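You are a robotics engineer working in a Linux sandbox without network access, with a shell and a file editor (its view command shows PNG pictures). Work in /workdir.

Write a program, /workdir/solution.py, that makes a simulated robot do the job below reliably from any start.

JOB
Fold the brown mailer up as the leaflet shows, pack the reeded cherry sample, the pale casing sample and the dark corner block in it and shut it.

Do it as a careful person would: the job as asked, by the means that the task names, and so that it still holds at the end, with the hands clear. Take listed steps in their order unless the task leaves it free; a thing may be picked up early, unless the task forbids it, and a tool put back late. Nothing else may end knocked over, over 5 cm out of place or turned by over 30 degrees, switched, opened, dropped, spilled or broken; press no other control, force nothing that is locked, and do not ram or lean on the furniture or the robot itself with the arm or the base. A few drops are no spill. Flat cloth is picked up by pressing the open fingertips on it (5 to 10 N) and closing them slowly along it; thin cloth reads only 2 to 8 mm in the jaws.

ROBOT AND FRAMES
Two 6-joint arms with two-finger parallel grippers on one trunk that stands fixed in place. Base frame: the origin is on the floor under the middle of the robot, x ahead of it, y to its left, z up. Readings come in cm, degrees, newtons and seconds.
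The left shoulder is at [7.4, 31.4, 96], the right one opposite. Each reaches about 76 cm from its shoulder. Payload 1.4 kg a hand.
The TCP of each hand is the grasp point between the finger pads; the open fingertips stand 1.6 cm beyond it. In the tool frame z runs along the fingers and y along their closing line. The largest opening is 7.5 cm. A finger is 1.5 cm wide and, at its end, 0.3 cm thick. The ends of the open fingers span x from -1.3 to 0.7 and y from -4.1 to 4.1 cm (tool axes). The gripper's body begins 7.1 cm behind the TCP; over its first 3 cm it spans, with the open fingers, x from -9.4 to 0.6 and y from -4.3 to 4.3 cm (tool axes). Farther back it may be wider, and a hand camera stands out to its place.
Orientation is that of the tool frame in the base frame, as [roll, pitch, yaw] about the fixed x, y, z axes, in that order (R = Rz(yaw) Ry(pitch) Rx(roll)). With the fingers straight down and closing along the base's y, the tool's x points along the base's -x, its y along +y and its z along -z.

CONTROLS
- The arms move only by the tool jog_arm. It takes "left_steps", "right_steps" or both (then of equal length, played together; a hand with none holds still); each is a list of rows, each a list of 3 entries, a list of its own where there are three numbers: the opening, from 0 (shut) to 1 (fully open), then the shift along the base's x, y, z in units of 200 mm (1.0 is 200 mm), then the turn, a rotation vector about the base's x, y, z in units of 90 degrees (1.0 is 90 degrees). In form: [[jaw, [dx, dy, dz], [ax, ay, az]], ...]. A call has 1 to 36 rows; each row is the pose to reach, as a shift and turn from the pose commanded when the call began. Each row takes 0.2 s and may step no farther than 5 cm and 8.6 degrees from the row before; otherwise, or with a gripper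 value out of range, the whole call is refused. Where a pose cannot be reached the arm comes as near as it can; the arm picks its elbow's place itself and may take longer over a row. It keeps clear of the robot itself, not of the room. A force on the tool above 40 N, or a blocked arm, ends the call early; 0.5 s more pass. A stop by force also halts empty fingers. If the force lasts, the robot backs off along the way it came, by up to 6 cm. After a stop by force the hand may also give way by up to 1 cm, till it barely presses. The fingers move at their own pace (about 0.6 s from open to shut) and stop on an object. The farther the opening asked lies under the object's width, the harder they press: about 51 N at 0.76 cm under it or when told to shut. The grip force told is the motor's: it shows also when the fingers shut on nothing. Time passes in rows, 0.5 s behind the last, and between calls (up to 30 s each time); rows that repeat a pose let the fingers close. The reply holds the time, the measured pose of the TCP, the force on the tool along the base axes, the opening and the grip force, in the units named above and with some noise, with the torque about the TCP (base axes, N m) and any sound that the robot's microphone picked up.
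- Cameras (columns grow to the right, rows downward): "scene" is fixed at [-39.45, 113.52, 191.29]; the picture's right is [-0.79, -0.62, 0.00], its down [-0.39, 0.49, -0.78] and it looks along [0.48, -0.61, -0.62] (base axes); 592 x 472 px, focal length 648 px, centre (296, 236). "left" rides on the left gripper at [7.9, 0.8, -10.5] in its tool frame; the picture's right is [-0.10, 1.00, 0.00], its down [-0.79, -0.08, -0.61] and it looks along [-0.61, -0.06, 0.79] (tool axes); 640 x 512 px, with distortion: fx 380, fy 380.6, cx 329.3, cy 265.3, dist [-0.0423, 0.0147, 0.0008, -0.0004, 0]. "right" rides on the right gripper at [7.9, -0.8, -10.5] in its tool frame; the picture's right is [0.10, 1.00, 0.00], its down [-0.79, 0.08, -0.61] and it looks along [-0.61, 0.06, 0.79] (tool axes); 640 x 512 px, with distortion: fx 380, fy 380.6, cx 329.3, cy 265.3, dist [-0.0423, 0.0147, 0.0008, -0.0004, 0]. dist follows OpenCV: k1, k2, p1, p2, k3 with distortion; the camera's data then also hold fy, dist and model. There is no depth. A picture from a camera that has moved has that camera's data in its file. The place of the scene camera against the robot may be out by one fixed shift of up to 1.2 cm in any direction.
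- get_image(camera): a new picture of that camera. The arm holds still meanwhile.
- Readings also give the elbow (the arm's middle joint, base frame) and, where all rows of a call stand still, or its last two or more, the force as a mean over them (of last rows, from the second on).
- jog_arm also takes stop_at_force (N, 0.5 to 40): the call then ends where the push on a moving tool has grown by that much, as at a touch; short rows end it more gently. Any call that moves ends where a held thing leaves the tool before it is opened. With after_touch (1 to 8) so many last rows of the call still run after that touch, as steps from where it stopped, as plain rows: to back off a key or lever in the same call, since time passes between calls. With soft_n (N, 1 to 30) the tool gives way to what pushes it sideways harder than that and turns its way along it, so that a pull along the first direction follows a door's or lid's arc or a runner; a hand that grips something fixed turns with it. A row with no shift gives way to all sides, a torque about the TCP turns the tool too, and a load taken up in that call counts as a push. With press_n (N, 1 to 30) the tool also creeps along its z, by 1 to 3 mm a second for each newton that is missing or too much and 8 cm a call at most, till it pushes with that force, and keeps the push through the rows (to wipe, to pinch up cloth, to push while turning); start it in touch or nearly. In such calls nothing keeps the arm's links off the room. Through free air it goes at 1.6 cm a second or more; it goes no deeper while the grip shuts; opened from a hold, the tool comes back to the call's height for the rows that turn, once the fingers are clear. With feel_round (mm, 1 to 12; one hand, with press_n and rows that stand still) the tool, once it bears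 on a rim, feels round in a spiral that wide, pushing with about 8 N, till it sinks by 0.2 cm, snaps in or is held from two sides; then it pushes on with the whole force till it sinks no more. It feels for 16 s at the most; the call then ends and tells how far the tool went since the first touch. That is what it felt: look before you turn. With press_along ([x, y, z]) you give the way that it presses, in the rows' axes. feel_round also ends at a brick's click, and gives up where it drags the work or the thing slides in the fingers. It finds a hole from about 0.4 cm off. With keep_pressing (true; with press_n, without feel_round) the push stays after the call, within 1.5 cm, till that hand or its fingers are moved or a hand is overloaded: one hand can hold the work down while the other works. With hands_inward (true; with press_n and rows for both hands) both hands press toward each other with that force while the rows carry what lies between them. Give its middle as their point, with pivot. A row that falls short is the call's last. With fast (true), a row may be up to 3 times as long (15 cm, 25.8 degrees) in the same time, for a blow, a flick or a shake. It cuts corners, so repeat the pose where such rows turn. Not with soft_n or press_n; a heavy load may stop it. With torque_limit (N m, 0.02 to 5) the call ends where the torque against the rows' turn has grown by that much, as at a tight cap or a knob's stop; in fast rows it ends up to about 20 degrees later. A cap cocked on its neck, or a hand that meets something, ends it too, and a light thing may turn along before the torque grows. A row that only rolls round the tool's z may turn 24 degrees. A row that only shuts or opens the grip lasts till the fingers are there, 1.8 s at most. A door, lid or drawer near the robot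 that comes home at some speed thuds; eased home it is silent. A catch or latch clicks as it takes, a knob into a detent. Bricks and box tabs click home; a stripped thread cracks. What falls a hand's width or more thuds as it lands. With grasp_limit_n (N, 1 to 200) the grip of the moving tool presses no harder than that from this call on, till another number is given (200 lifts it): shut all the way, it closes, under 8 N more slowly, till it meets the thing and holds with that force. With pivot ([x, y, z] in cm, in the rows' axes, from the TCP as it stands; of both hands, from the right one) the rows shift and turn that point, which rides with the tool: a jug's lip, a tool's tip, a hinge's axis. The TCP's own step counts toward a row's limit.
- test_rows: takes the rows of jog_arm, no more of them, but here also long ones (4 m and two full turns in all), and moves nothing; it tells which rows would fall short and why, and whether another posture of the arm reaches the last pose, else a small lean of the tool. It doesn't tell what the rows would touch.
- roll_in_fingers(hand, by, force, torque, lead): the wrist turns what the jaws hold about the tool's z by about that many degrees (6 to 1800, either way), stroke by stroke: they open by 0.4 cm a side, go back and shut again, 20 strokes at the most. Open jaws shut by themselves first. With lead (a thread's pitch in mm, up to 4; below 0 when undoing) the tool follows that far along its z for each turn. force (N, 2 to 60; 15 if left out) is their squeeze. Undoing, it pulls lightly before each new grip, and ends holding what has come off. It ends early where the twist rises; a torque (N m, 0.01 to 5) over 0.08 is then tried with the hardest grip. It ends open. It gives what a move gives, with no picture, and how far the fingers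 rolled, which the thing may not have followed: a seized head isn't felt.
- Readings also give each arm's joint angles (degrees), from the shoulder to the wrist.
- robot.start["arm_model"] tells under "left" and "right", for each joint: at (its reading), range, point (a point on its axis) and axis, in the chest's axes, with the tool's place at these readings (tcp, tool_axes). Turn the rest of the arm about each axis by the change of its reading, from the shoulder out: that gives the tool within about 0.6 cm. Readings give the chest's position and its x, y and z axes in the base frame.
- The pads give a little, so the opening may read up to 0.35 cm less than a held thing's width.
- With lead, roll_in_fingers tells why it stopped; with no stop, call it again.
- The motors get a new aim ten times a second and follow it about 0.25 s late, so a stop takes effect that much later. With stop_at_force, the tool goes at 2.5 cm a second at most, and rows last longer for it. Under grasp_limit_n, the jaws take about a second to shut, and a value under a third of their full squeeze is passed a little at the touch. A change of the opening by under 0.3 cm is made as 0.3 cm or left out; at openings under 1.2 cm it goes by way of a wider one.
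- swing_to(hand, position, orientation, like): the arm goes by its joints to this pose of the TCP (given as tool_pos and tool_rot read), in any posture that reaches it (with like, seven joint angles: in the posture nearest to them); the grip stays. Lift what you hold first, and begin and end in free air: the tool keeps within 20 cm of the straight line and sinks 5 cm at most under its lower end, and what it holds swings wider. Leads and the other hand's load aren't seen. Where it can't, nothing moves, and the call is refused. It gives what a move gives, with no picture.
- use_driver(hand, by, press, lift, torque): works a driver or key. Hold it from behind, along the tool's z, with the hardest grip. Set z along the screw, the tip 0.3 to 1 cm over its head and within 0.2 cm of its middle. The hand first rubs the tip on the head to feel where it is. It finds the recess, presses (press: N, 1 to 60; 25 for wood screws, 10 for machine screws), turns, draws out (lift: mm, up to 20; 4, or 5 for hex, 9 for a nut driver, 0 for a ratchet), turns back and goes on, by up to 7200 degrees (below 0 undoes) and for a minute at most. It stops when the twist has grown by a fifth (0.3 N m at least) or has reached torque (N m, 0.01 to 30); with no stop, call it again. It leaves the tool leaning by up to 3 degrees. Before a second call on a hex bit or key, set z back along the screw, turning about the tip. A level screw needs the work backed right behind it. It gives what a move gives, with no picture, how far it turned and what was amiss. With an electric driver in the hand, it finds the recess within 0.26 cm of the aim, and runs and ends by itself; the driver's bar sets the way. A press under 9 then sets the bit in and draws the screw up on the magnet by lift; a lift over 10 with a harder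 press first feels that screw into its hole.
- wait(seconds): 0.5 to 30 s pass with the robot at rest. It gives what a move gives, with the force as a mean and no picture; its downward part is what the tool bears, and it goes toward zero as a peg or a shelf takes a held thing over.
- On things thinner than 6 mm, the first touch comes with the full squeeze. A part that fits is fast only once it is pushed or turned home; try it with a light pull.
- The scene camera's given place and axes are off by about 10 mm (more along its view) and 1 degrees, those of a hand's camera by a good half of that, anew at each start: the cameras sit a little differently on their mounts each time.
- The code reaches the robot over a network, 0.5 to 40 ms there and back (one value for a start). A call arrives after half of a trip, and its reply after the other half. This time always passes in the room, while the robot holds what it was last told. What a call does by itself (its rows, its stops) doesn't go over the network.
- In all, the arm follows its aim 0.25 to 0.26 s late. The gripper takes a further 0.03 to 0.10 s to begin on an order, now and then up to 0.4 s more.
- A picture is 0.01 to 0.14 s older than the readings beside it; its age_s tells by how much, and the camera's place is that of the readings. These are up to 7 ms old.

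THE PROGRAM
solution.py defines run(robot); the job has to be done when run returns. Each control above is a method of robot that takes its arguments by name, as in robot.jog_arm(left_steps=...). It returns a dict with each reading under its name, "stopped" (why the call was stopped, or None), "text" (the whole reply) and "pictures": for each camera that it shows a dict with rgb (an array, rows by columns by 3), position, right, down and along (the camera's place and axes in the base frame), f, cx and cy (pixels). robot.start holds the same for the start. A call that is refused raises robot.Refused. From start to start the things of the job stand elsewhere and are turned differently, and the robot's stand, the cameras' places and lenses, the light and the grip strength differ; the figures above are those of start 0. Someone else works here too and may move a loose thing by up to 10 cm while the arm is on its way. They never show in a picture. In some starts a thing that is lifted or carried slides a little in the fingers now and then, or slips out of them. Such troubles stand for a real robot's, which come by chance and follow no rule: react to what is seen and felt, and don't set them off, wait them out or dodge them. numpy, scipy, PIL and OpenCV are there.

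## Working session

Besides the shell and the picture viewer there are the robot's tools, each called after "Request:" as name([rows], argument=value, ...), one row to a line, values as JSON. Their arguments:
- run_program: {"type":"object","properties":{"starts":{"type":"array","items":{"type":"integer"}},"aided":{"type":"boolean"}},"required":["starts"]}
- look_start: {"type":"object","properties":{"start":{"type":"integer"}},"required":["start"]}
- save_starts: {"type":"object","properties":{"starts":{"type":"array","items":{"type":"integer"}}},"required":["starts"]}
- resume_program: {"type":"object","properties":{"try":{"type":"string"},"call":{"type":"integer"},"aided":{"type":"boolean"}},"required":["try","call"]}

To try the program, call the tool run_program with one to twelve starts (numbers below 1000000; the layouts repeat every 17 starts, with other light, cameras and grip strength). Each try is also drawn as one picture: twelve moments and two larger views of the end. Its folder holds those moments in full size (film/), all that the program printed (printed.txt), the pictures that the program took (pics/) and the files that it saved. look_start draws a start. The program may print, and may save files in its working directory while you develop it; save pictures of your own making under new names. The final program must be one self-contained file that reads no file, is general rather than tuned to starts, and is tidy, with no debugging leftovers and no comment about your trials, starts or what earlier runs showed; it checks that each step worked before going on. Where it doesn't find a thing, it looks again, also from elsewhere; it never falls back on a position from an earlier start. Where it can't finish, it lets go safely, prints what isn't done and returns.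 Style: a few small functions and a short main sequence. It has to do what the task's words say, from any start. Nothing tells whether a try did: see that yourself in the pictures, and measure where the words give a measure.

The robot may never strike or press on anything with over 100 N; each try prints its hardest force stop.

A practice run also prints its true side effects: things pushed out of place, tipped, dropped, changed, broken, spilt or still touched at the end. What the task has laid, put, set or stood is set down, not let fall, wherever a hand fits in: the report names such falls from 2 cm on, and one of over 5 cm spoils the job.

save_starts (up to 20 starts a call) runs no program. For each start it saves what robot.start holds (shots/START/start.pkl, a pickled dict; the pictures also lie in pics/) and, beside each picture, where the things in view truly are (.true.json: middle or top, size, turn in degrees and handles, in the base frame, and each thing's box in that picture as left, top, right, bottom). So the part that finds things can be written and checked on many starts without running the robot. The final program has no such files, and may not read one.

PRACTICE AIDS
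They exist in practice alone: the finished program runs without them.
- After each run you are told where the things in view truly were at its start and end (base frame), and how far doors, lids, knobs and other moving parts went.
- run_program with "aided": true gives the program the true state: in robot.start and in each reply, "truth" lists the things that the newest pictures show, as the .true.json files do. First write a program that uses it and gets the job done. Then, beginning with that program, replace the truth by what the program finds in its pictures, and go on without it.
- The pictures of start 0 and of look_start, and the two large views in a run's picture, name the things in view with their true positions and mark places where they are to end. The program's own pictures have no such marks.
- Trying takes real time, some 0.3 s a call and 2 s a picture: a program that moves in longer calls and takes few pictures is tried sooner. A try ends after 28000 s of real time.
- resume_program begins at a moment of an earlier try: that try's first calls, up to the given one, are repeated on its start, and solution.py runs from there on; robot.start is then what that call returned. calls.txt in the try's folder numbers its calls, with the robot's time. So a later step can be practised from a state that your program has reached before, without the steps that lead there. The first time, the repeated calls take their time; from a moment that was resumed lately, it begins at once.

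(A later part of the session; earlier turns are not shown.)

Request:
run_program(starts=[27,28,32,34,36,39], aided=true)

```text
start 27: the program ran to its end; ended at 1059 s after 564 calls; force stops 0; side effects: none; picture: runs/112_start27/film.png
truly, at the start (base frame, cm): brown mailer middle [50.1, -8.3, 74.1], turned 170.0 degrees; reeded cherry sample middle [43.5, 29.8, 74.9], turned -92.0 degrees; brown mailer inside top [50.0, -8.7, 74.3], turned 170.0 degrees; pale casing sample middle [56.3, 30.6, 74.9], turned 62.0 degrees; dark corner block middle [63.2, -39.9, 74.9], turned -116.0 degrees; brown mailer right front ear middle [39.7, 2.2, 74.1], turned to -0.0 degrees (shut 90.0, open 0.0); brown mailer right back ear middle [36.8, -14.9, 74.1], turned to 0.0 degrees (shut 90.0, open 0.0); brown mailer right wall top middle [33.8, -5.6, 74.1], turned to -0.0 degrees (shut 90.0, open 0.0); brown mailer right inner wall middle [30.5, -5.1, 74.1], turned to -0.0 degrees (shut 90.0, open 0.0); brown mailer right outer wall middle [37.3, -6.2, 74.1], turned to -0.0 degrees (shut 90.0, open 0.0); brown mailer right lid wing middle [36.3, -23.8, 74.1], turned to 0.0 degrees (shut 90.0, open 0.0); brown mailer back wall middle [48.6, -17.0, 74.1], turned to -0.0 degrees (shut 90.0, open 0.0); brown mailer front wall middle [51.6, 0.3, 74.1], turned to 0.0 degrees (shut 90.0, open 0.0); brown mailer lid middle [47.2, -25.6, 74.1], turned to -0.0 degrees (shut 90.0, open 0.0); brown mailer tuck flap middle [45.9, -33.7, 74.1], turned to -0.0 degrees (shut 90.0, open 0.0); brown mailer left back ear middle [60.5, -18.9, 74.1], turned to 0.0 degrees (shut 90.0, open 0.0)
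truly, at the end (base frame, cm): brown mailer middle [41.8, 0.6, 74.1], turned -87.0 degrees; reeded cherry sample middle [42.0, 5.7, 75.2], turned -89.0 degrees; brown mailer inside top [42.2, 0.6, 74.3], turned -87.0 degrees; pale casing sample middle [42.4, -4.8, 75.2], turned 96.0 degrees; dark corner block middle [42.0, 0.4, 75.2], turned -87.0 degrees; brown mailer left wall top middle [41.3, 10.1, 80.5], turned to 89.8 degrees (shut 90.0, open 0.0); brown mailer right wall top middle [42.4, -8.9, 80.5], turned to 85.7 degrees (shut 90.0, open 0.0); brown mailer left outer wall middle [41.3, 10.4, 77.3], turned to 89.6 degrees (shut 90.0, open 0.0); brown mailer left inner wall middle [41.3, 9.7, 77.4], turned to 89.6 degrees (shut 90.0, open 0.0); brown mailer left lid wing middle [41.5, 9.3, 77.9], turned to 89.0 degrees (shut 90.0, open 0.0); brown mailer right outer wall middle [42.4, -9.3, 77.3], turned to 89.6 degrees (shut 90.0, open 0.0); brown mailer right inner wall middle [42.4, -8.6, 77.4], turned to 93.7 degrees (shut 90.0, open 0.0); brown mailer right lid wing middle [42.5, -8.2, 77.9], turned to 89.0 degrees (shut 90.0, open 0.0); brown mailer right back ear middle [45.5, -8.8, 77.1], turned to 89.5 degrees (shut 90.0, open 0.0); brown mailer lid middle [41.9, 0.6, 80.2], turned to 91.5 degrees (shut 90.0, open 0.0); brown mailer front wall middle [36.2, 0.2, 77.3], turned to 89.4 degrees (shut 90.0, open 0.0)
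truly, parts that move: brown mailer right front ear turns from 90 (shut) to 0 (open) degrees: -0 at the start, -0.1 to 140.4 on the way, 89.5 at the end; brown mailer right back ear turns from 90 (shut) to 0 (open) degrees: 0 at the start, -78.5 to 144 on the way, 89.5 at the end; brown mailer right wall top turns from 90 (shut) to 0 (open) degrees: -0 at the start, -0.1 to 149.1 on the way, 85.7 at the end; brown mailer right inner wall turns from 90 (shut) to 0 (open) degrees: -0 at the start, -0 to 110.6 on the way, 93.7 at the end; brown mailer right outer wall turns from 90 (shut) to 0 (open) degrees: -0 at the start, -0.1 to 90.4 on the way, 89.6 at the end; brown mailer right lid wing turns from 90 (shut) to 0 (open) degrees: 0 at the start, 0 to 148.1 on the way, 89 at the end; brown mailer back wall turns from 90 (shut) to 0 (open) degrees: -0 at the start, -0.1 to 161.3 on the way, 90.9 at the end; brown mailer front wall turns from 90 (shut) to 0 (open) degrees: 0 at the start, -1.4 to 89.9 on the way, 89.4 at the end
survey 28; make_room 135; fold_back_wall 186; fold_front_wall 194; fold_right_side 284; fold_left_side 366; pack_samples 456; fold_wings 499; close_box 564; real 1319 sim 1058

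start 28: the program ran to its end; ended at 992 s after 527 calls; force stops 0; side effects: none; picture: runs/112_start28/film.png
truly, at the start (base frame, cm): brown mailer middle [51.9, 6.2, 74.1], turned 57.0 degrees; reeded cherry sample middle [67.4, 33.8, 74.9], turned 76.0 degrees; brown mailer inside top [51.6, 6.4, 74.3], turned 57.0 degrees; pale casing sample middle [45.7, 37.4, 74.9], turned -138.0 degrees; dark corner block middle [40.5, -46.7, 74.9], turned 129.0 degrees; brown mailer left lid wing middle [31.2, 6.4, 74.1], turned to 0.0 degrees (shut 90.0, open 0.0); brown mailer left back ear middle [38.1, 0.8, 74.1], turned to 0.0 degrees (shut 90.0, open 0.0); brown mailer left inner wall middle [41.1, -10.5, 74.1], turned to 0.0 degrees (shut 90.0, open 0.0); brown mailer left wall top middle [43.0, -7.7, 74.1], turned to 0.0 degrees (shut 90.0, open 0.0); brown mailer left outer wall middle [44.8, -4.7, 74.1], turned to -0.0 degrees (shut 90.0, open 0.0); brown mailer lid middle [37.2, 15.7, 74.1], turned to -0.0 degrees (shut 90.0, open 0.0); brown mailer back wall middle [44.5, 11.0, 74.1], turned to -0.0 degrees (shut 90.0, open 0.0); brown mailer tuck flap middle [30.3, 20.2, 74.1], turned to -0.0 degrees (shut 90.0, open 0.0); brown mailer left front ear middle [52.7, -8.6, 74.1], turned to -0.0 degrees (shut 90.0, open 0.0); brown mailer front wall middle [59.3, 1.4, 74.1], turned to 0.0 degrees (shut 90.0, open 0.0); brown mailer right lid wing middle [43.2, 24.9, 74.1], turned to 0.0 degrees (shut 90.0, open 0.0)
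truly, at the end (base frame, cm): brown mailer middle [43.2, 0.8, 74.1], turned -84.0 degrees; reeded cherry sample middle [42.9, 5.8, 75.2], turned 93.0 degrees; brown mailer inside top [43.6, 0.9, 74.3], turned -84.0 degrees; pale casing sample middle [43.9, -3.7, 75.2], turned -85.0 degrees; dark corner block middle [43.3, 0.9, 75.2], turned -175.0 degrees; brown mailer left wall top middle [42.3, 10.3, 80.5], turned to 90.2 degrees (shut 90.0, open 0.0); brown mailer left outer wall middle [42.3, 10.6, 77.3], turned to 89.6 degrees (shut 90.0, open 0.0); brown mailer left lid wing middle [42.5, 9.5, 77.9], turned to 89.8 degrees (shut 90.0, open 0.0); brown mailer right wall top middle [44.2, -8.7, 80.5], turned to 90.4 degrees (shut 90.0, open 0.0); brown mailer right outer wall middle [44.2, -9.0, 77.3], turned to 89.6 degrees (shut 90.0, open 0.0); brown mailer right inner wall middle [44.1, -8.3, 77.3], turned to 88.9 degrees (shut 90.0, open 0.0); brown mailer right lid wing middle [44.2, -7.8, 77.9], turned to 91.2 degrees (shut 90.0, open 0.0); brown mailer right back ear middle [47.2, -8.3, 77.1], turned to 89.5 degrees (shut 90.0, open 0.0); brown mailer lid middle [43.3, 0.8, 80.2], turned to 91.5 degrees (shut 90.0, open 0.0); brown mailer front wall middle [37.6, 0.3, 77.3], turned to 89.4 degrees (shut 90.0, open 0.0); brown mailer tuck flap middle [37.9, 0.3, 77.2], turned to 88.1 degrees (shut 90.0, open 0.0)
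truly, parts that move: brown mailer left lid wing turns from 90 (shut) to 0 (open) degrees: 0 at the start, 0 to 152 on the way, 89.8 at the end; brown mailer left back ear turns from 90 (shut) to 0 (open) degrees: 0 at the start, -78.2 to 142.8 on the way, 89.5 at the end; brown mailer left inner wall turns from 90 (shut) to 0 (open) degrees: 0 at the start, 0 to 104.6 on the way, 89.1 at the end; brown mailer left wall top turns from 90 (shut) to 0 (open) degrees: 0 at the start, -0.1 to 143.1 on the way, 90.2 at the end; brown mailer left outer wall turns from 90 (shut) to 0 (open) degrees: -0 at the start, -0.3 to 90.4 on the way, 89.6 at the end; brown mailer lid turns from 90 (shut) to 0 (open) degrees: -0 at the start, -6.4 to 91.5 on the way, 91.5 at the end; brown mailer back wall turns from 90 (shut) to 0 (open) degrees: -0 at the start, -0 to 161.2 on the way, 90.9 at the end; brown mailer tuck flap turns from 90 (shut) to 0 (open) degrees: -0 at the start, -0 to 122.2 on the way, 88.1 at the end
survey 30; make_room 112; fold_back_wall 163; fold_front_wall 172; fold_right_side 254; fold_left_side 337; pack_samples 415; fold_wings 457; close_box 527; real 1275 sim 992

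start 32: the program ran to its end; ended at 1085 s after 576 calls; force stops 0; side effects: none; picture: runs/112_start32/film.png
truly, at the start (base frame, cm): brown mailer middle [40.0, -18.6, 74.1], turned -177.0 degrees; reeded cherry sample middle [42.7, 8.7, 74.9], turned 152.0 degrees; brown mailer inside top [40.0, -19.0, 74.3], turned -177.0 degrees; pale casing sample middle [36.4, 22.7, 74.9], turned -48.0 degrees; dark corner block middle [36.3, -53.6, 74.9], turned -108.0 degrees; brown mailer back wall middle [40.4, -27.4, 74.1], turned to -0.0 degrees (shut 90.0, open 0.0); brown mailer right back ear middle [28.4, -27.9, 74.1], turned to 0.0 degrees (shut 90.0, open 0.0); brown mailer lid middle [40.8, -36.0, 74.1], turned to -0.0 degrees (shut 90.0, open 0.0); brown mailer right lid wing middle [29.8, -36.6, 74.1], turned to 0.0 degrees (shut 90.0, open 0.0); brown mailer right outer wall middle [27.0, -19.2, 74.1], turned to -0.0 degrees (shut 90.0, open 0.0); brown mailer right front ear middle [27.6, -10.5, 74.1], turned to -0.0 degrees (shut 90.0, open 0.0); brown mailer right wall top middle [23.5, -19.4, 74.1], turned to 0.0 degrees (shut 90.0, open 0.0); brown mailer front wall middle [39.6, -9.9, 74.1], turned to 0.0 degrees (shut 90.0, open 0.0); brown mailer right inner wall middle [20.1, -19.6, 74.1], turned to 0.0 degrees (shut 90.0, open 0.0); brown mailer left back ear middle [52.4, -26.7, 74.1], turned to 0.0 degrees (shut 90.0, open 0.0); brown mailer tuck flap middle [41.2, -44.3, 74.1], turned to -0.0 degrees (shut 90.0, open 0.0)
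truly, at the end (base frame, cm): brown mailer middle [43.4, 0.6, 74.1], turned -85.0 degrees; reeded cherry sample middle [44.0, 6.0, 75.2], turned -87.0 degrees; brown mailer inside top [43.8, 0.6, 74.3], turned -85.0 degrees; pale casing sample middle [44.6, -4.1, 75.2], turned -81.0 degrees; dark corner block middle [43.5, 0.7, 75.2], turned -85.0 degrees; brown mailer left wall top middle [42.6, 10.1, 80.5], turned to 84.4 degrees (shut 90.0, open 0.0); brown mailer right wall top middle [44.3, -8.9, 80.4], turned to 91.1 degrees (shut 90.0, open 0.0); brown mailer left outer wall middle [42.5, 10.4, 77.3], turned to 89.6 degrees (shut 90.0, open 0.0); brown mailer left inner wall middle [42.6, 9.7, 77.4], turned to 95.0 degrees (shut 90.0, open 0.0); brown mailer left lid wing middle [42.7, 9.3, 77.9], turned to 89.0 degrees (shut 90.0, open 0.0); brown mailer right outer wall middle [44.3, -9.2, 77.3], turned to 89.6 degrees (shut 90.0, open 0.0); brown mailer right inner wall middle [44.3, -8.5, 77.3], turned to 88.2 degrees (shut 90.0, open 0.0); brown mailer right lid wing middle [44.3, -8.0, 77.9], turned to 92.6 degrees (shut 90.0, open 0.0); brown mailer right back ear middle [47.4, -8.6, 77.1], turned to 89.5 degrees (shut 90.0, open 0.0); brown mailer front wall middle [37.8, 0.1, 77.3], turned to 89.4 degrees (shut 90.0, open 0.0); brown mailer lid middle [43.5, 0.6, 80.2], turned to 91.5 degrees (shut 90.0, open 0.0)
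truly, parts that move: brown mailer back wall turns from 90 (shut) to 0 (open) degrees: -0 at the start, -0.1 to 160.8 on the way, 90.9 at the end; brown mailer right back ear turns from 90 (shut) to 0 (open) degrees: 0 at the start, -77.1 to 150.1 on the way, 89.5 at the end; brown mailer lid turns from 90 (shut) to 0 (open) degrees: -0 at the start, -6.1 to 91.5 on the way, 91.5 at the end; brown mailer right lid wing turns from 90 (shut) to 0 (open) degrees: 0 at the start, 0 to 157.3 on the way, 92.6 at the end; brown mailer right outer wall turns from 90 (shut) to 0 (open) degrees: -0 at the start, -0.1 to 90.4 on the way, 89.6 at the end; brown mailer right front ear turns from 90 (shut) to 0 (open) degrees: -0 at the start, -0 to 143.5 on the way, 89.5 at the end; brown mailer right wall top turns from 90 (shut) to 0 (open) degrees: 0 at the start, -0.2 to 147.9 on the way, 91.1 at the end; brown mailer front wall turns from 90 (shut) to 0 (open) degrees: 0 at the start, -1.2 to 90.1 on the way, 89.4 at the end
survey 32; make_room 158; fold_back_wall 209; fold_front_wall 216; fold_right_side 303; fold_left_side 388; pack_samples 472; fold_wings 519; close_box 576; real 1387 sim 1085

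start 34: the program ran to its end; ended at 1027 s after 555 calls; force stops 0; side effects: none; picture: runs/112_start34/film.png
truly, at the start (base frame, cm): brown mailer middle [46.9, 10.9, 74.1], turned 51.0 degrees; reeded cherry sample middle [43.7, 41.3, 74.9], turned 103.0 degrees; brown mailer inside top [46.5, 11.2, 74.3], turned 51.0 degrees; pale casing sample middle [63.0, 39.2, 74.9], turned 153.0 degrees; dark corner block middle [49.8, -39.2, 74.9], turned 45.0 degrees; brown mailer left inner wall middle [34.4, -4.6, 74.1], turned to 0.0 degrees (shut 90.0, open 0.0); brown mailer left wall top middle [36.5, -1.9, 74.1], turned to 0.0 degrees (shut 90.0, open 0.0); brown mailer left back ear middle [32.6, 7.0, 74.1], turned to 0.0 degrees (shut 90.0, open 0.0); brown mailer left outer wall middle [38.7, 0.8, 74.1], turned to -0.0 degrees (shut 90.0, open 0.0); brown mailer left lid wing middle [26.3, 13.3, 74.1], turned to 0.0 degrees (shut 90.0, open 0.0); brown mailer left front ear middle [46.1, -3.8, 74.1], turned to -0.0 degrees (shut 90.0, open 0.0); brown mailer back wall middle [40.0, 16.5, 74.1], turned to -0.0 degrees (shut 90.0, open 0.0); brown mailer lid middle [33.3, 21.9, 74.1], turned to -0.0 degrees (shut 90.0, open 0.0); brown mailer front wall middle [53.7, 5.4, 74.1], turned to 0.0 degrees (shut 90.0, open 0.0); brown mailer tuck flap middle [26.8, 27.0, 74.1], turned to -0.0 degrees (shut 90.0, open 0.0); brown mailer right lid wing middle [40.1, 30.5, 74.1], turned to 0.0 degrees (shut 90.0, open 0.0)
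truly, at the end (base frame, cm): brown mailer middle [42.8, 1.2, 74.1], turned -84.0 degrees; reeded cherry sample middle [42.8, 6.3, 75.2], turned 94.0 degrees; brown mailer inside top [43.2, 1.3, 74.3], turned -84.0 degrees; pale casing sample middle [44.0, -3.7, 75.2], turned 99.0 degrees; dark corner block middle [43.0, 1.2, 75.2], turned 96.0 degrees; brown mailer left wall top middle [41.8, 10.7, 80.4], turned to 92.1 degrees (shut 90.0, open 0.0); brown mailer left outer wall middle [41.7, 11.0, 77.3], turned to 89.6 degrees (shut 90.0, open 0.0); brown mailer left inner wall middle [41.8, 10.3, 77.3], turned to 87.3 degrees (shut 90.0, open 0.0); brown mailer left lid wing middle [42.0, 9.9, 77.9], turned to 89.0 degrees (shut 90.0, open 0.0); brown mailer right wall top middle [43.8, -8.3, 80.5], turned to 89.7 degrees (shut 90.0, open 0.0); brown mailer right outer wall middle [43.8, -8.6, 77.3], turned to 89.6 degrees (shut 90.0, open 0.0); brown mailer right inner wall middle [43.8, -7.9, 77.4], turned to 89.7 degrees (shut 90.0, open 0.0); brown mailer right lid wing middle [43.8, -7.3, 77.9], turned to 92.5 degrees (shut 90.0, open 0.0); brown mailer right back ear middle [46.9, -7.9, 77.1], turned to 89.5 degrees (shut 90.0, open 0.0); brown mailer lid middle [42.8, 1.2, 80.2], turned to 91.5 degrees (shut 90.0, open 0.0); brown mailer front wall middle [37.1, 0.6, 77.3], turned to 89.4 degrees (shut 90.0, open 0.0)
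truly, parts that move: brown mailer left inner wall turns from 90 (shut) to 0 (open) degrees: 0 at the start, 0 to 107 on the way, 87.3 at the end; brown mailer left wall top turns from 90 (shut) to 0 (open) degrees: 0 at the start, 0 to 147.1 on the way, 92.1 at the end; brown mailer left back ear turns from 90 (shut) to 0 (open) degrees: 0 at the start, -78.4 to 141.7 on the way, 89.5 at the end; brown mailer left outer wall turns from 90 (shut) to 0 (open) degrees: -0 at the start, -0.4 to 90.4 on the way, 89.6 at the end; brown mailer left lid wing turns from 90 (shut) to 0 (open) degrees: 0 at the start, 0 to 149.7 on the way, 89 at the end; brown mailer left front ear turns from 90 (shut) to 0 (open) degrees: -0 at the start, -0.3 to 148.1 on the way, 89.5 at the end; brown mailer back wall turns from 90 (shut) to 0 (open) degrees: -0 at the start, -0 to 161.1 on the way, 90.9 at the end; brown mailer lid turns from 90 (shut) to 0 (open) degrees: -0 at the start, -7 to 91.5 on the way, 91.5 at the end
survey 30; make_room 128; fold_back_wall 177; fold_front_wall 186; fold_right_side 281; fold_left_side 363; pack_samples 453; fold_wings 492; close_box 555; real 1147 sim 1027

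start 36: the program ran to its end; ended at 1057 s after 579 calls; force stops 0; side effects: none; picture: runs/112_start36/film.png
truly, at the start (base frame, cm): brown mailer middle [42.9, -18.8, 74.1], turned -111.0 degrees; reeded cherry sample middle [66.4, 21.1, 74.9], turned 87.0 degrees; brown mailer inside top [43.2, -19.0, 74.3], turned -111.0 degrees; pale casing sample middle [56.7, 12.7, 74.9], turned 16.0 degrees; dark corner block middle [37.6, -54.4, 74.9], turned -91.0 degrees; brown mailer right front ear middle [30.4, -26.8, 74.1], turned to -0.0 degrees (shut 90.0, open 0.0); brown mailer right outer wall middle [38.1, -30.9, 74.1], turned to -0.0 degrees (shut 90.0, open 0.0); brown mailer right wall top middle [36.9, -34.2, 74.1], turned to 0.0 degrees (shut 90.0, open 0.0); brown mailer front wall middle [34.7, -15.6, 74.1], turned to 0.0 degrees (shut 90.0, open 0.0); brown mailer right inner wall middle [35.6, -37.3, 74.1], turned to 0.0 degrees (shut 90.0, open 0.0); brown mailer right back ear middle [46.6, -33.1, 74.1], turned to 0.0 degrees (shut 90.0, open 0.0); brown mailer back wall middle [51.1, -22.0, 74.1], turned to -0.0 degrees (shut 90.0, open 0.0); brown mailer left front ear middle [39.2, -4.5, 74.1], turned to -0.0 degrees (shut 90.0, open 0.0); brown mailer right lid wing middle [55.1, -35.5, 74.1], turned to 0.0 degrees (shut 90.0, open 0.0); brown mailer left outer wall middle [47.6, -6.7, 74.1], turned to -0.0 degrees (shut 90.0, open 0.0); brown mailer lid middle [59.1, -25.2, 74.1], turned to -0.0 degrees (shut 90.0, open 0.0)
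truly, at the end (base frame, cm): brown mailer middle [42.8, 1.1, 74.1], turned -78.0 degrees; reeded cherry sample middle [42.4, 6.4, 75.2], turned 100.0 degrees; brown mailer inside top [43.1, 1.1, 74.3], turned -78.0 degrees; pale casing sample middle [44.1, -3.7, 75.2], turned 106.0 degrees; dark corner block middle [42.9, 1.5, 75.2], turned -79.0 degrees; brown mailer left wall top middle [40.8, 10.4, 80.4], turned to 91.1 degrees (shut 90.0, open 0.0); brown mailer left outer wall middle [40.7, 10.7, 77.3], turned to 89.6 degrees (shut 90.0, open 0.0); brown mailer left lid wing middle [41.1, 9.6, 77.9], turned to 89.1 degrees (shut 90.0, open 0.0); brown mailer right wall top middle [44.7, -8.3, 80.4], turned to 90.6 degrees (shut 90.0, open 0.0); brown mailer right outer wall middle [44.8, -8.6, 77.3], turned to 89.6 degrees (shut 90.0, open 0.0); brown mailer right inner wall middle [44.7, -7.9, 77.3], turned to 88.8 degrees (shut 90.0, open 0.0); brown mailer right lid wing middle [44.6, -7.3, 77.9], turned to 93.7 degrees (shut 90.0, open 0.0); brown mailer right back ear middle [47.8, -7.6, 77.1], turned to 89.5 degrees (shut 90.0, open 0.0); brown mailer lid middle [42.8, 1.1, 80.2], turned to 91.5 degrees (shut 90.0, open 0.0); brown mailer front wall middle [37.2, -0.1, 77.3], turned to 89.4 degrees (shut 90.0, open 0.0); brown mailer tuck flap middle [37.5, -0.1, 77.2], turned to 88.1 degrees (shut 90.0, open 0.0)
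truly, parts that move: brown mailer right front ear turns from 90 (shut) to 0 (open) degrees: -0 at the start, -0 to 144.9 on the way, 89.5 at the end; brown mailer right outer wall turns from 90 (shut) to 0 (open) degrees: -0 at the start, -0 to 90.4 on the way, 89.6 at the end; brown mailer right wall top turns from 90 (shut) to 0 (open) degrees: 0 at the start, -0.3 to 149.9 on the way, 90.6 at the end; brown mailer front wall turns from 90 (shut) to 0 (open) degrees: 0 at the start, -0.9 to 91.2 on the way, 89.4 at the end; brown mailer right inner wall turns from 90 (shut) to 0 (open) degrees: 0 at the start, 0 to 106.3 on the way, 88.8 at the end; brown mailer right back ear turns from 90 (shut) to 0 (open) degrees: 0 at the start, -77.8 to 153.7 on the way, 89.5 at the end; brown mailer back wall turns from 90 (shut) to 0 (open) degrees: -0 at the start, -0.1 to 160.9 on the way, 90.9 at the end; brown mailer left front ear turns from 90 (shut) to 0 (open) degrees: -0 at the start, -1.3 to 143.8 on the way, 89.5 at the end
survey 30; make_room 142; fold_back_wall 210; fold_front_wall 217; fold_right_side 308; fold_left_side 386; pack_samples 469; fold_wings 513; close_box 579; real 1174 sim 1057

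start 39: the program ran to its end; ended at 1013 s after 526 calls; force stops 0; side effects: none; picture: runs/112_start39/film.png
truly, at the start (base frame, cm): brown mailer middle [54.5, -15.2, 74.1], turned 93.0 degrees; reeded cherry sample middle [40.3, 6.7, 74.9], turned -103.0 degrees; brown mailer inside top [54.1, -15.2, 74.3], turned 93.0 degrees; pale casing sample middle [60.2, 31.0, 74.9], turned -46.0 degrees; dark corner block middle [49.0, -43.4, 74.9], turned 59.0 degrees; brown mailer tuck flap middle [28.8, -16.7, 74.1], turned to -0.0 degrees (shut 90.0, open 0.0); brown mailer lid middle [37.1, -16.2, 74.1], turned to -0.0 degrees (shut 90.0, open 0.0); brown mailer left lid wing middle [37.7, -27.2, 74.1], turned to 0.0 degrees (shut 90.0, open 0.0); brown mailer right lid wing middle [36.4, -5.2, 74.1], turned to 0.0 degrees (shut 90.0, open 0.0); brown mailer back wall middle [45.7, -15.7, 74.1], turned to -0.0 degrees (shut 90.0, open 0.0); brown mailer right back ear middle [45.2, -3.7, 74.1], turned to 0.0 degrees (shut 90.0, open 0.0); brown mailer left back ear middle [46.5, -27.7, 74.1], turned to 0.0 degrees (shut 90.0, open 0.0); brown mailer right inner wall middle [53.4, 4.7, 74.1], turned to 0.0 degrees (shut 90.0, open 0.0); brown mailer right wall top middle [53.6, 1.3, 74.1], turned to 0.0 degrees (shut 90.0, open 0.0); brown mailer right outer wall middle [53.8, -2.2, 74.1], turned to -0.0 degrees (shut 90.0, open 0.0); brown mailer left outer wall middle [55.3, -28.2, 74.1], turned to -0.0 degrees (shut 90.0, open 0.0)
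truly, at the end (base frame, cm): brown mailer middle [43.0, 0.5, 74.1], turned -86.0 degrees; reeded cherry sample middle [43.0, 5.4, 75.2], turned -90.0 degrees; brown mailer inside top [43.4, 0.5, 74.3], turned -86.0 degrees; pale casing sample middle [43.6, -4.2, 75.2], turned -86.0 degrees; dark corner block middle [43.0, 0.4, 75.2], turned 94.0 degrees; brown mailer left wall top middle [42.3, 10.0, 80.5], turned to 89.3 degrees (shut 90.0, open 0.0); brown mailer right wall top middle [43.7, -9.0, 80.5], turned to 89.2 degrees (shut 90.0, open 0.0); brown mailer left outer wall middle [42.3, 10.3, 77.3], turned to 89.6 degrees (shut 90.0, open 0.0); brown mailer left inner wall middle [42.3, 9.6, 77.4], turned to 90.1 degrees (shut 90.0, open 0.0); brown mailer left lid wing middle [42.5, 9.2, 77.9], turned to 89.0 degrees (shut 90.0, open 0.0); brown mailer right outer wall middle [43.8, -9.4, 77.3], turned to 89.6 degrees (shut 90.0, open 0.0); brown mailer right inner wall middle [43.7, -8.6, 77.4], turned to 90.1 degrees (shut 90.0, open 0.0); brown mailer right lid wing middle [43.8, -8.1, 77.9], turned to 92.0 degrees (shut 90.0, open 0.0); brown mailer right back ear middle [46.8, -8.8, 77.1], turned to 89.5 degrees (shut 90.0, open 0.0); brown mailer lid middle [43.1, 0.5, 80.2], turned to 91.5 degrees (shut 90.0, open 0.0); brown mailer front wall middle [37.4, 0.0, 77.3], turned to 89.4 degrees (shut 90.0, open 0.0)
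truly, parts that move: brown mailer tuck flap turns from 90 (shut) to 0 (open) degrees: -0 at the start, -1 to 122.7 on the way, 88.1 at the end; brown mailer lid turns from 90 (shut) to 0 (open) degrees: -0 at the start, -5.6 to 91.5 on the way, 91.5 at the end; brown mailer left lid wing turns from 90 (shut) to 0 (open) degrees: 0 at the start, 0 to 152 on the way, 89 at the end; brown mailer right lid wing turns from 90 (shut) to 0 (open) degrees: 0 at the start, 0 to 155.7 on the way, 92 at the end; brown mailer back wall turns from 90 (shut) to 0 (open) degrees: -0 at the start, -0.1 to 160.9 on the way, 90.9 at the end; brown mailer right back ear turns from 90 (shut) to 0 (open) degrees: 0 at the start, -77.9 to 148.8 on the way, 89.5 at the end; brown mailer left back ear turns from 90 (shut) to 0 (open) degrees: 0 at the start, -77.9 to 142.7 on the way, 89.5 at the end; brown mailer right inner wall turns from 90 (shut) to 0 (open) degrees: 0 at the start, 0 to 101.5 on the way, 90.1 at the end
survey 28; make_room 124; fold_back_wall 173; fold_front_wall 181; fold_right_side 269; fold_left_side 346; pack_samples 422; fold_wings 466; close_box 526; real 1291 sim 1013
```

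```bash
cd /workdir; for s in 27 28 32 34 36 39; do echo "== $s"; grep -E "False|let_go|trouble|STOPPED|REFUSED|pick_up .* None|pull_closer" runs/112_start$s/log.txt | cut -c1-140; done
```

```text
== 27
#147 t229 done lift_edge False [0.0, 6.9]
#421 t772 pick_up dark corner block None
== 28
#124 t189 done lift_edge False [0.0, 6.8]
#512 t960 STOPPED stopped in row 2 (right hand): the held thing left the tool; the commanded pose is now the measured one
== 32
#170 t267 done lift_edge False [0.0, 6.89]
== 34
#140 t206 done lift_edge False [0.0, 6.85]
#396 t715 pick_up pale casing sample None
== 36
#61 t83 pick_up reeded cherry sample None
#154 t229 done lift_edge False [0.0, 6.9]
#161 t241 done lift_edge False [0.0, 6.9]
#168 t253 done lift_edge False [0.0, 6.9]
== 39
#136 t213 done lift_edge False [0.0, 6.87]
```

View /workdir/runs/112_start36/film.png

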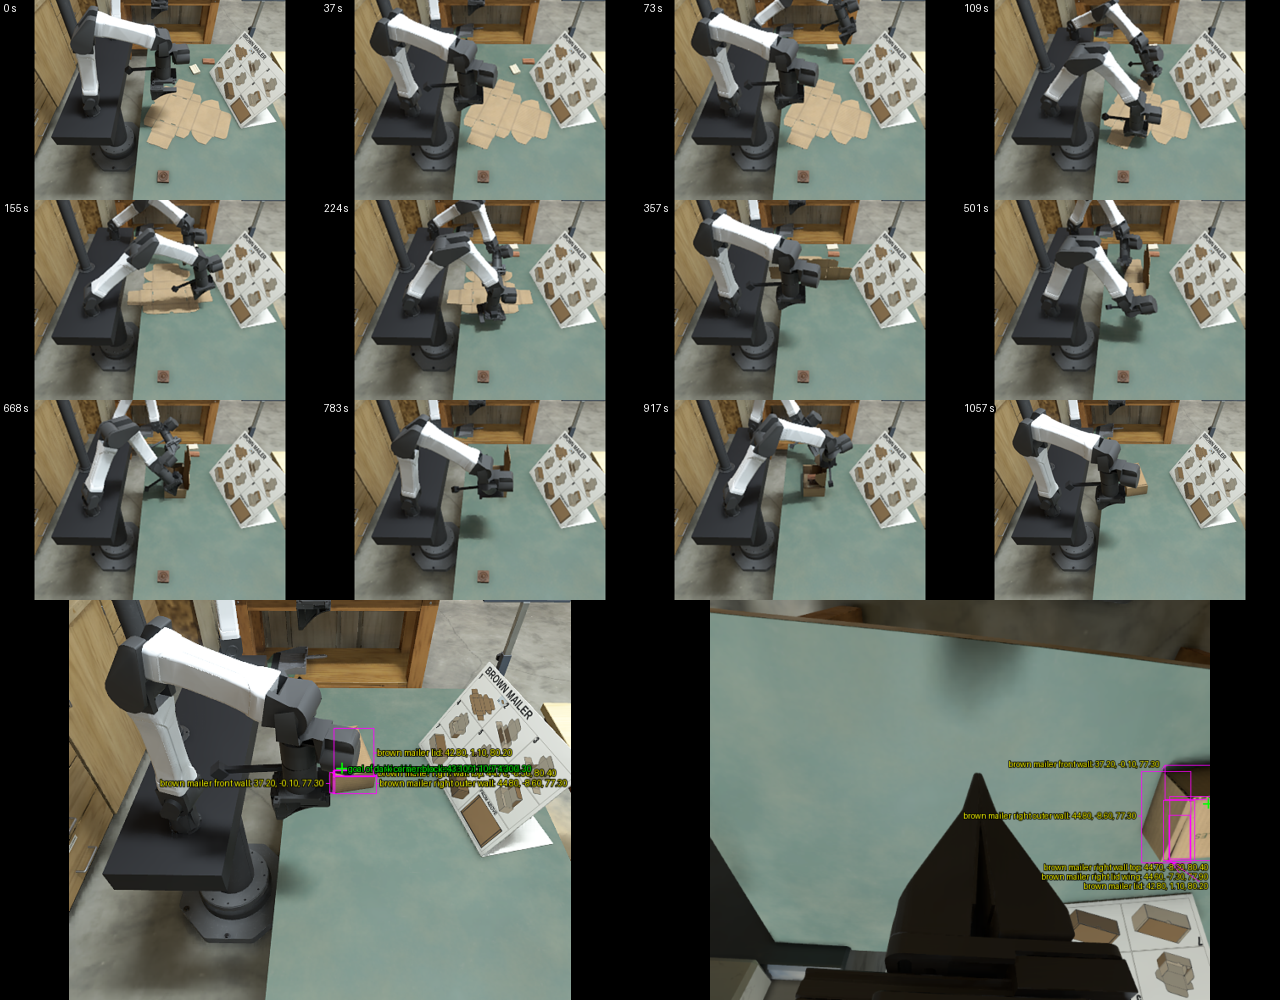

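```bash
cd /workdir && cp dev/main.py dev/fallback_112.py && cat solution.py
```

```text
import sys; sys.path.insert(0,'/workdir/dev')
from drv import *
def run(robot): drive(robot,steps())
```

Request:
run_program(starts=[35,37,38,40,41,42,43,46,47,48,49,50], aided=true)

```text
start 35: the program ran to its end; ended at 999 s after 545 calls; force stops 0; side effects: none; picture: runs/113_start35/film.png
truly, at the start (base frame, cm): brown mailer middle [37.4, -6.8, 74.1], turned -102.0 degrees; reeded cherry sample middle [29.8, 17.2, 74.9], turned -6.0 degrees; brown mailer inside top [37.8, -6.9, 74.3], turned -102.0 degrees; pale casing sample middle [41.3, 30.2, 74.9], turned 88.0 degrees; dark corner block middle [37.7, -39.5, 74.9], turned 80.0 degrees; brown mailer right outer wall middle [34.7, -19.5, 74.1], turned to -0.0 degrees (shut 90.0, open 0.0); brown mailer right wall top middle [34.0, -23.0, 74.1], turned to 0.0 degrees (shut 90.0, open 0.0); brown mailer right back ear middle [43.4, -20.3, 74.1], turned to 0.0 degrees (shut 90.0, open 0.0); brown mailer right inner wall middle [33.3, -26.3, 74.1], turned to 0.0 degrees (shut 90.0, open 0.0); brown mailer left front ear middle [31.4, 6.7, 74.1], turned to -0.0 degrees (shut 90.0, open 0.0); brown mailer right front ear middle [26.4, -16.8, 74.1], turned to -0.0 degrees (shut 90.0, open 0.0); brown mailer left inner wall middle [41.5, 12.7, 74.1], turned to 0.0 degrees (shut 90.0, open 0.0); brown mailer left wall top middle [40.8, 9.3, 74.1], turned to 0.0 degrees (shut 90.0, open 0.0); brown mailer left outer wall middle [40.1, 5.9, 74.1], turned to -0.0 degrees (shut 90.0, open 0.0); brown mailer back wall middle [46.0, -8.6, 74.1], turned to -0.0 degrees (shut 90.0, open 0.0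); brown mailer right lid wing middle [52.2, -21.2, 74.1], turned to 0.0 degrees (shut 90.0, open 0.0)
truly, at the end (base frame, cm): brown mailer middle [43.5, 0.1, 74.1], turned -86.0 degrees; reeded cherry sample middle [43.4, 5.1, 75.2], turned 95.0 degrees; brown mailer inside top [43.9, 0.2, 74.3], turned -86.0 degrees; pale casing sample middle [44.1, -4.9, 75.2], turned 93.0 degrees; dark corner block middle [43.6, 0.2, 75.2], turned 94.0 degrees; brown mailer left wall top middle [42.9, 9.6, 80.5], turned to 88.8 degrees (shut 90.0, open 0.0); brown mailer right wall top middle [44.2, -9.4, 80.5], turned to 89.8 degrees (shut 90.0, open 0.0); brown mailer left outer wall middle [42.9, 10.0, 77.3], turned to 89.6 degrees (shut 90.0, open 0.0); brown mailer right outer wall middle [44.2, -9.7, 77.3], turned to 89.6 degrees (shut 90.0, open 0.0); brown mailer left lid wing middle [43.1, 8.8, 77.9], turned to 89.9 degrees (shut 90.0, open 0.0); brown mailer right inner wall middle [44.2, -9.0, 77.4], turned to 89.6 degrees (shut 90.0, open 0.0); brown mailer right lid wing middle [44.3, -8.6, 77.9], turned to 89.1 degrees (shut 90.0, open 0.0); brown mailer right back ear middle [47.3, -9.1, 77.1], turned to 89.5 degrees (shut 90.0, open 0.0); brown mailer front wall middle [37.9, -0.3, 77.3], turned to 89.4 degrees (shut 90.0, open 0.0); brown mailer tuck flap middle [38.2, -0.2, 77.2], turned to 88.1 degrees (shut 90.0, open 0.0); brown mailer lid middle [43.6, 0.1, 80.2], turned to 91.5 degrees (shut 90.0, open 0.0)
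truly, parts that move: brown mailer right outer wall turns from 90 (shut) to 0 (open) degrees: -0 at the start, -0 to 90.4 on the way, 89.6 at the end; brown mailer right wall top turns from 90 (shut) to 0 (open) degrees: 0 at the start, 0 to 148.2 on the way, 89.8 at the end; brown mailer right back ear turns from 90 (shut) to 0 (open) degrees: 0 at the start, -76.1 to 142.1 on the way, 89.5 at the end; brown mailer right inner wall turns from 90 (shut) to 0 (open) degrees: 0 at the start, 0 to 108.5 on the way, 89.6 at the end; brown mailer left front ear turns from 90 (shut) to 0 (open) degrees: -0 at the start, -0.5 to 147.3 on the way, 89.5 at the end; brown mailer right front ear turns from 90 (shut) to 0 (open) degrees: -0 at the start, -0 to 141.3 on the way, 89.5 at the end; brown mailer left inner wall turns from 90 (shut) to 0 (open) degrees: 0 at the start, 0 to 106.1 on the way, 90.5 at the end; brown mailer left wall top turns from 90 (shut) to 0 (open) degrees: 0 at the start, 0 to 144 on the way, 88.8 at the end
survey 32; make_room 128; fold_back_wall 175; fold_front_wall 186; fold_right_side 279; fold_left_side 360; pack_samples 437; fold_wings 481; close_box 545; real 1417 sim 999

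start 37: the program ran to its end; ended at 1025 s after 562 calls; force stops 0; side effects: none; picture: runs/113_start37/film.png
truly, at the start (base frame, cm): brown mailer middle [42.0, -12.2, 74.1], turned 154.0 degrees; reeded cherry sample middle [28.2, 23.0, 74.9], turned -88.0 degrees; brown mailer inside top [41.8, -12.6, 74.3], turned 154.0 degrees; pale casing sample middle [51.6, 15.7, 74.9], turned -150.0 degrees; dark corner block middle [40.3, -45.6, 74.9], turned -129.0 degrees; brown mailer lid middle [34.3, -27.9, 74.1], turned to -0.0 degrees (shut 90.0, open 0.0); brown mailer back wall middle [38.1, -20.1, 74.1], turned to -0.0 degrees (shut 90.0, open 0.0); brown mailer right lid wing middle [24.4, -23.1, 74.1], turned to 0.0 degrees (shut 90.0, open 0.0); brown mailer right back ear middle [27.4, -14.8, 74.1], turned to 0.0 degrees (shut 90.0, open 0.0); brown mailer right inner wall middle [24.1, -3.5, 74.1], turned to -0.0 degrees (shut 90.0, open 0.0); brown mailer right front ear middle [35.0, 0.8, 74.1], turned to -0.0 degrees (shut 90.0, open 0.0); brown mailer right wall top middle [27.1, -5.0, 74.1], turned to -0.0 degrees (shut 90.0, open 0.0); brown mailer tuck flap middle [30.7, -35.3, 74.1], turned to -0.0 degrees (shut 90.0, open 0.0); brown mailer right outer wall middle [30.3, -6.5, 74.1], turned to -0.0 degrees (shut 90.0, open 0.0); brown mailer left lid wing middle [44.2, -32.8, 74.1], turned to 0.0 degrees (shut 90.0, open 0.0); brown mailer left back ear middle [49.0, -25.3, 74.1], turned to 0.0 degrees (shut 90.0, open 0.0)
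truly, at the end (base frame, cm): brown mailer middle [42.4, 0.4, 74.1], turned -81.0 degrees; reeded cherry sample middle [42.0, 5.4, 75.2], turned -83.0 degrees; brown mailer inside top [42.7, 0.4, 74.3], turned -81.0 degrees; pale casing sample middle [43.1, -4.3, 75.2], turned -83.0 degrees; dark corner block middle [42.6, 0.5, 75.2], turned -82.0 degrees; brown mailer left wall top middle [40.9, 9.8, 80.4], turned to 90.4 degrees (shut 90.0, open 0.0); brown mailer left outer wall middle [40.9, 10.1, 77.3], turned to 89.6 degrees (shut 90.0, open 0.0); brown mailer left inner wall middle [41.0, 9.4, 77.3], turned to 88.9 degrees (shut 90.0, open 0.0); brown mailer left lid wing middle [41.2, 9.0, 77.9], turned to 89.0 degrees (shut 90.0, open 0.0); brown mailer right wall top middle [43.8, -9.0, 80.5], turned to 89.6 degrees (shut 90.0, open 0.0); brown mailer right outer wall middle [43.8, -9.4, 77.3], turned to 89.6 degrees (shut 90.0, open 0.0); brown mailer right inner wall middle [43.7, -8.6, 77.4], turned to 89.7 degrees (shut 90.0, open 0.0); brown mailer right lid wing middle [43.8, -8.2, 77.9], turned to 89.0 degrees (shut 90.0, open 0.0); brown mailer right back ear middle [46.8, -8.6, 77.1], turned to 89.5 degrees (shut 90.0, open 0.0); brown mailer lid middle [42.4, 0.4, 80.2], turned to 91.5 degrees (shut 90.0, open 0.0); brown mailer front wall middle [36.7, -0.5, 77.3], turned to 89.3 degrees (shut 90.0, open 0.0)
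truly, parts that move: brown mailer lid turns from 90 (shut) to 0 (open) degrees: -0 at the start, -5.3 to 91.5 on the way, 91.5 at the end; brown mailer back wall turns from 90 (shut) to 0 (open) degrees: -0 at the start, -0 to 160.9 on the way, 90.9 at the end; brown mailer right lid wing turns from 90 (shut) to 0 (open) degrees: 0 at the start, 0 to 148.1 on the way, 89 at the end; brown mailer right back ear turns from 90 (shut) to 0 (open) degrees: 0 at the start, -77.4 to 145 on the way, 89.5 at the end; brown mailer right inner wall turns from 90 (shut) to 0 (open) degrees: -0 at the start, -0 to 108.1 on the way, 89.7 at the end; brown mailer right front ear turns from 90 (shut) to 0 (open) degrees: -0 at the start, -0 to 143.2 on the way, 89.5 at the end; brown mailer right wall top turns from 90 (shut) to 0 (open) degrees: -0 at the start, -0.1 to 148.8 on the way, 89.6 at the end; brown mailer tuck flap turns from 90 (shut) to 0 (open) degrees: -0 at the start, -0.1 to 121.8 on the way, 88.1 at the end
survey 32; make_room 145; fold_back_wall 197; fold_front_wall 207; fold_right_side 300; fold_left_side 381; pack_samples 451; fold_wings 497; close_box 562; real 1395 sim 1025

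start 38: the program ran to its end; ended at 1010 s after 557 calls; force stops 0; side effects: none; picture: runs/113_start38/film.png
truly, at the start (base frame, cm): brown mailer middle [43.0, -5.1, 74.1], turned -115.0 degrees; reeded cherry sample middle [41.1, 24.8, 74.9], turned 68.0 degrees; brown mailer inside top [43.4, -5.2, 74.3], turned -115.0 degrees; pale casing sample middle [52.0, 25.2, 74.9], turned -81.0 degrees; dark corner block middle [42.9, -31.6, 74.9], turned -100.0 degrees; brown mailer left front ear middle [40.3, 9.5, 74.1], turned to -0.0 degrees (shut 90.0, open 0.0); brown mailer front wall middle [35.1, -1.3, 74.1], turned to 0.0 degrees (shut 90.0, open 0.0); brown mailer right front ear middle [30.0, -12.2, 74.1], turned to -0.0 degrees (shut 90.0, open 0.0); brown mailer left outer wall middle [48.6, 6.7, 74.1], turned to -0.0 degrees (shut 90.0, open 0.0); brown mailer left wall top middle [50.1, 9.8, 74.1], turned to 0.0 degrees (shut 90.0, open 0.0); brown mailer left inner wall middle [51.6, 12.9, 74.1], turned to 0.0 degrees (shut 90.0, open 0.0); brown mailer right outer wall middle [37.4, -16.8, 74.1], turned to -0.0 degrees (shut 90.0, open 0.0); brown mailer right wall top middle [35.9, -19.9, 74.1], turned to 0.0 degrees (shut 90.0, open 0.0); brown mailer right inner wall middle [34.5, -23.0, 74.1], turned to 0.0 degrees (shut 90.0, open 0.0); brown mailer left back ear middle [56.0, 2.1, 74.1], turned to 0.0 degrees (shut 90.0, open 0.0); brown mailer back wall middle [51.0, -8.8, 74.1], turned to -0.0 degrees (shut 90.0, open 0.0)
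truly, at the end (base frame, cm): brown mailer middle [41.5, 0.2, 74.1], turned -84.0 degrees; reeded cherry sample middle [42.0, 5.2, 75.2], turned 92.0 degrees; brown mailer inside top [41.9, 0.3, 74.3], turned -84.0 degrees; pale casing sample middle [42.2, -4.5, 75.2], turned -83.0 degrees; dark corner block middle [41.6, 0.3, 75.2], turned -85.0 degrees; brown mailer left wall top middle [40.6, 9.7, 80.4], turned to 90.4 degrees (shut 90.0, open 0.0); brown mailer left outer wall middle [40.5, 10.0, 77.3], turned to 89.6 degrees (shut 90.0, open 0.0); brown mailer right wall top middle [42.5, -9.2, 80.5], turned to 88.3 degrees (shut 90.0, open 0.0); brown mailer left lid wing middle [40.8, 9.0, 77.9], turned to 88.3 degrees (shut 90.0, open 0.0); brown mailer right outer wall middle [42.5, -9.6, 77.3], turned to 89.6 degrees (shut 90.0, open 0.0); brown mailer right inner wall middle [42.4, -8.9, 77.4], turned to 91.1 degrees (shut 90.0, open 0.0); brown mailer right lid wing middle [42.5, -8.4, 77.9], turned to 89.6 degrees (shut 90.0, open 0.0); brown mailer right back ear middle [45.6, -8.9, 77.1], turned to 89.5 degrees (shut 90.0, open 0.0); brown mailer front wall middle [35.9, -0.3, 77.3], turned to 89.4 degrees (shut 90.0, open 0.0); brown mailer lid middle [41.6, 0.2, 80.2], turned to 91.5 degrees (shut 90.0, open 0.0); brown mailer tuck flap middle [36.2, -0.3, 77.2], turned to 88.1 degrees (shut 90.0, open 0.0)
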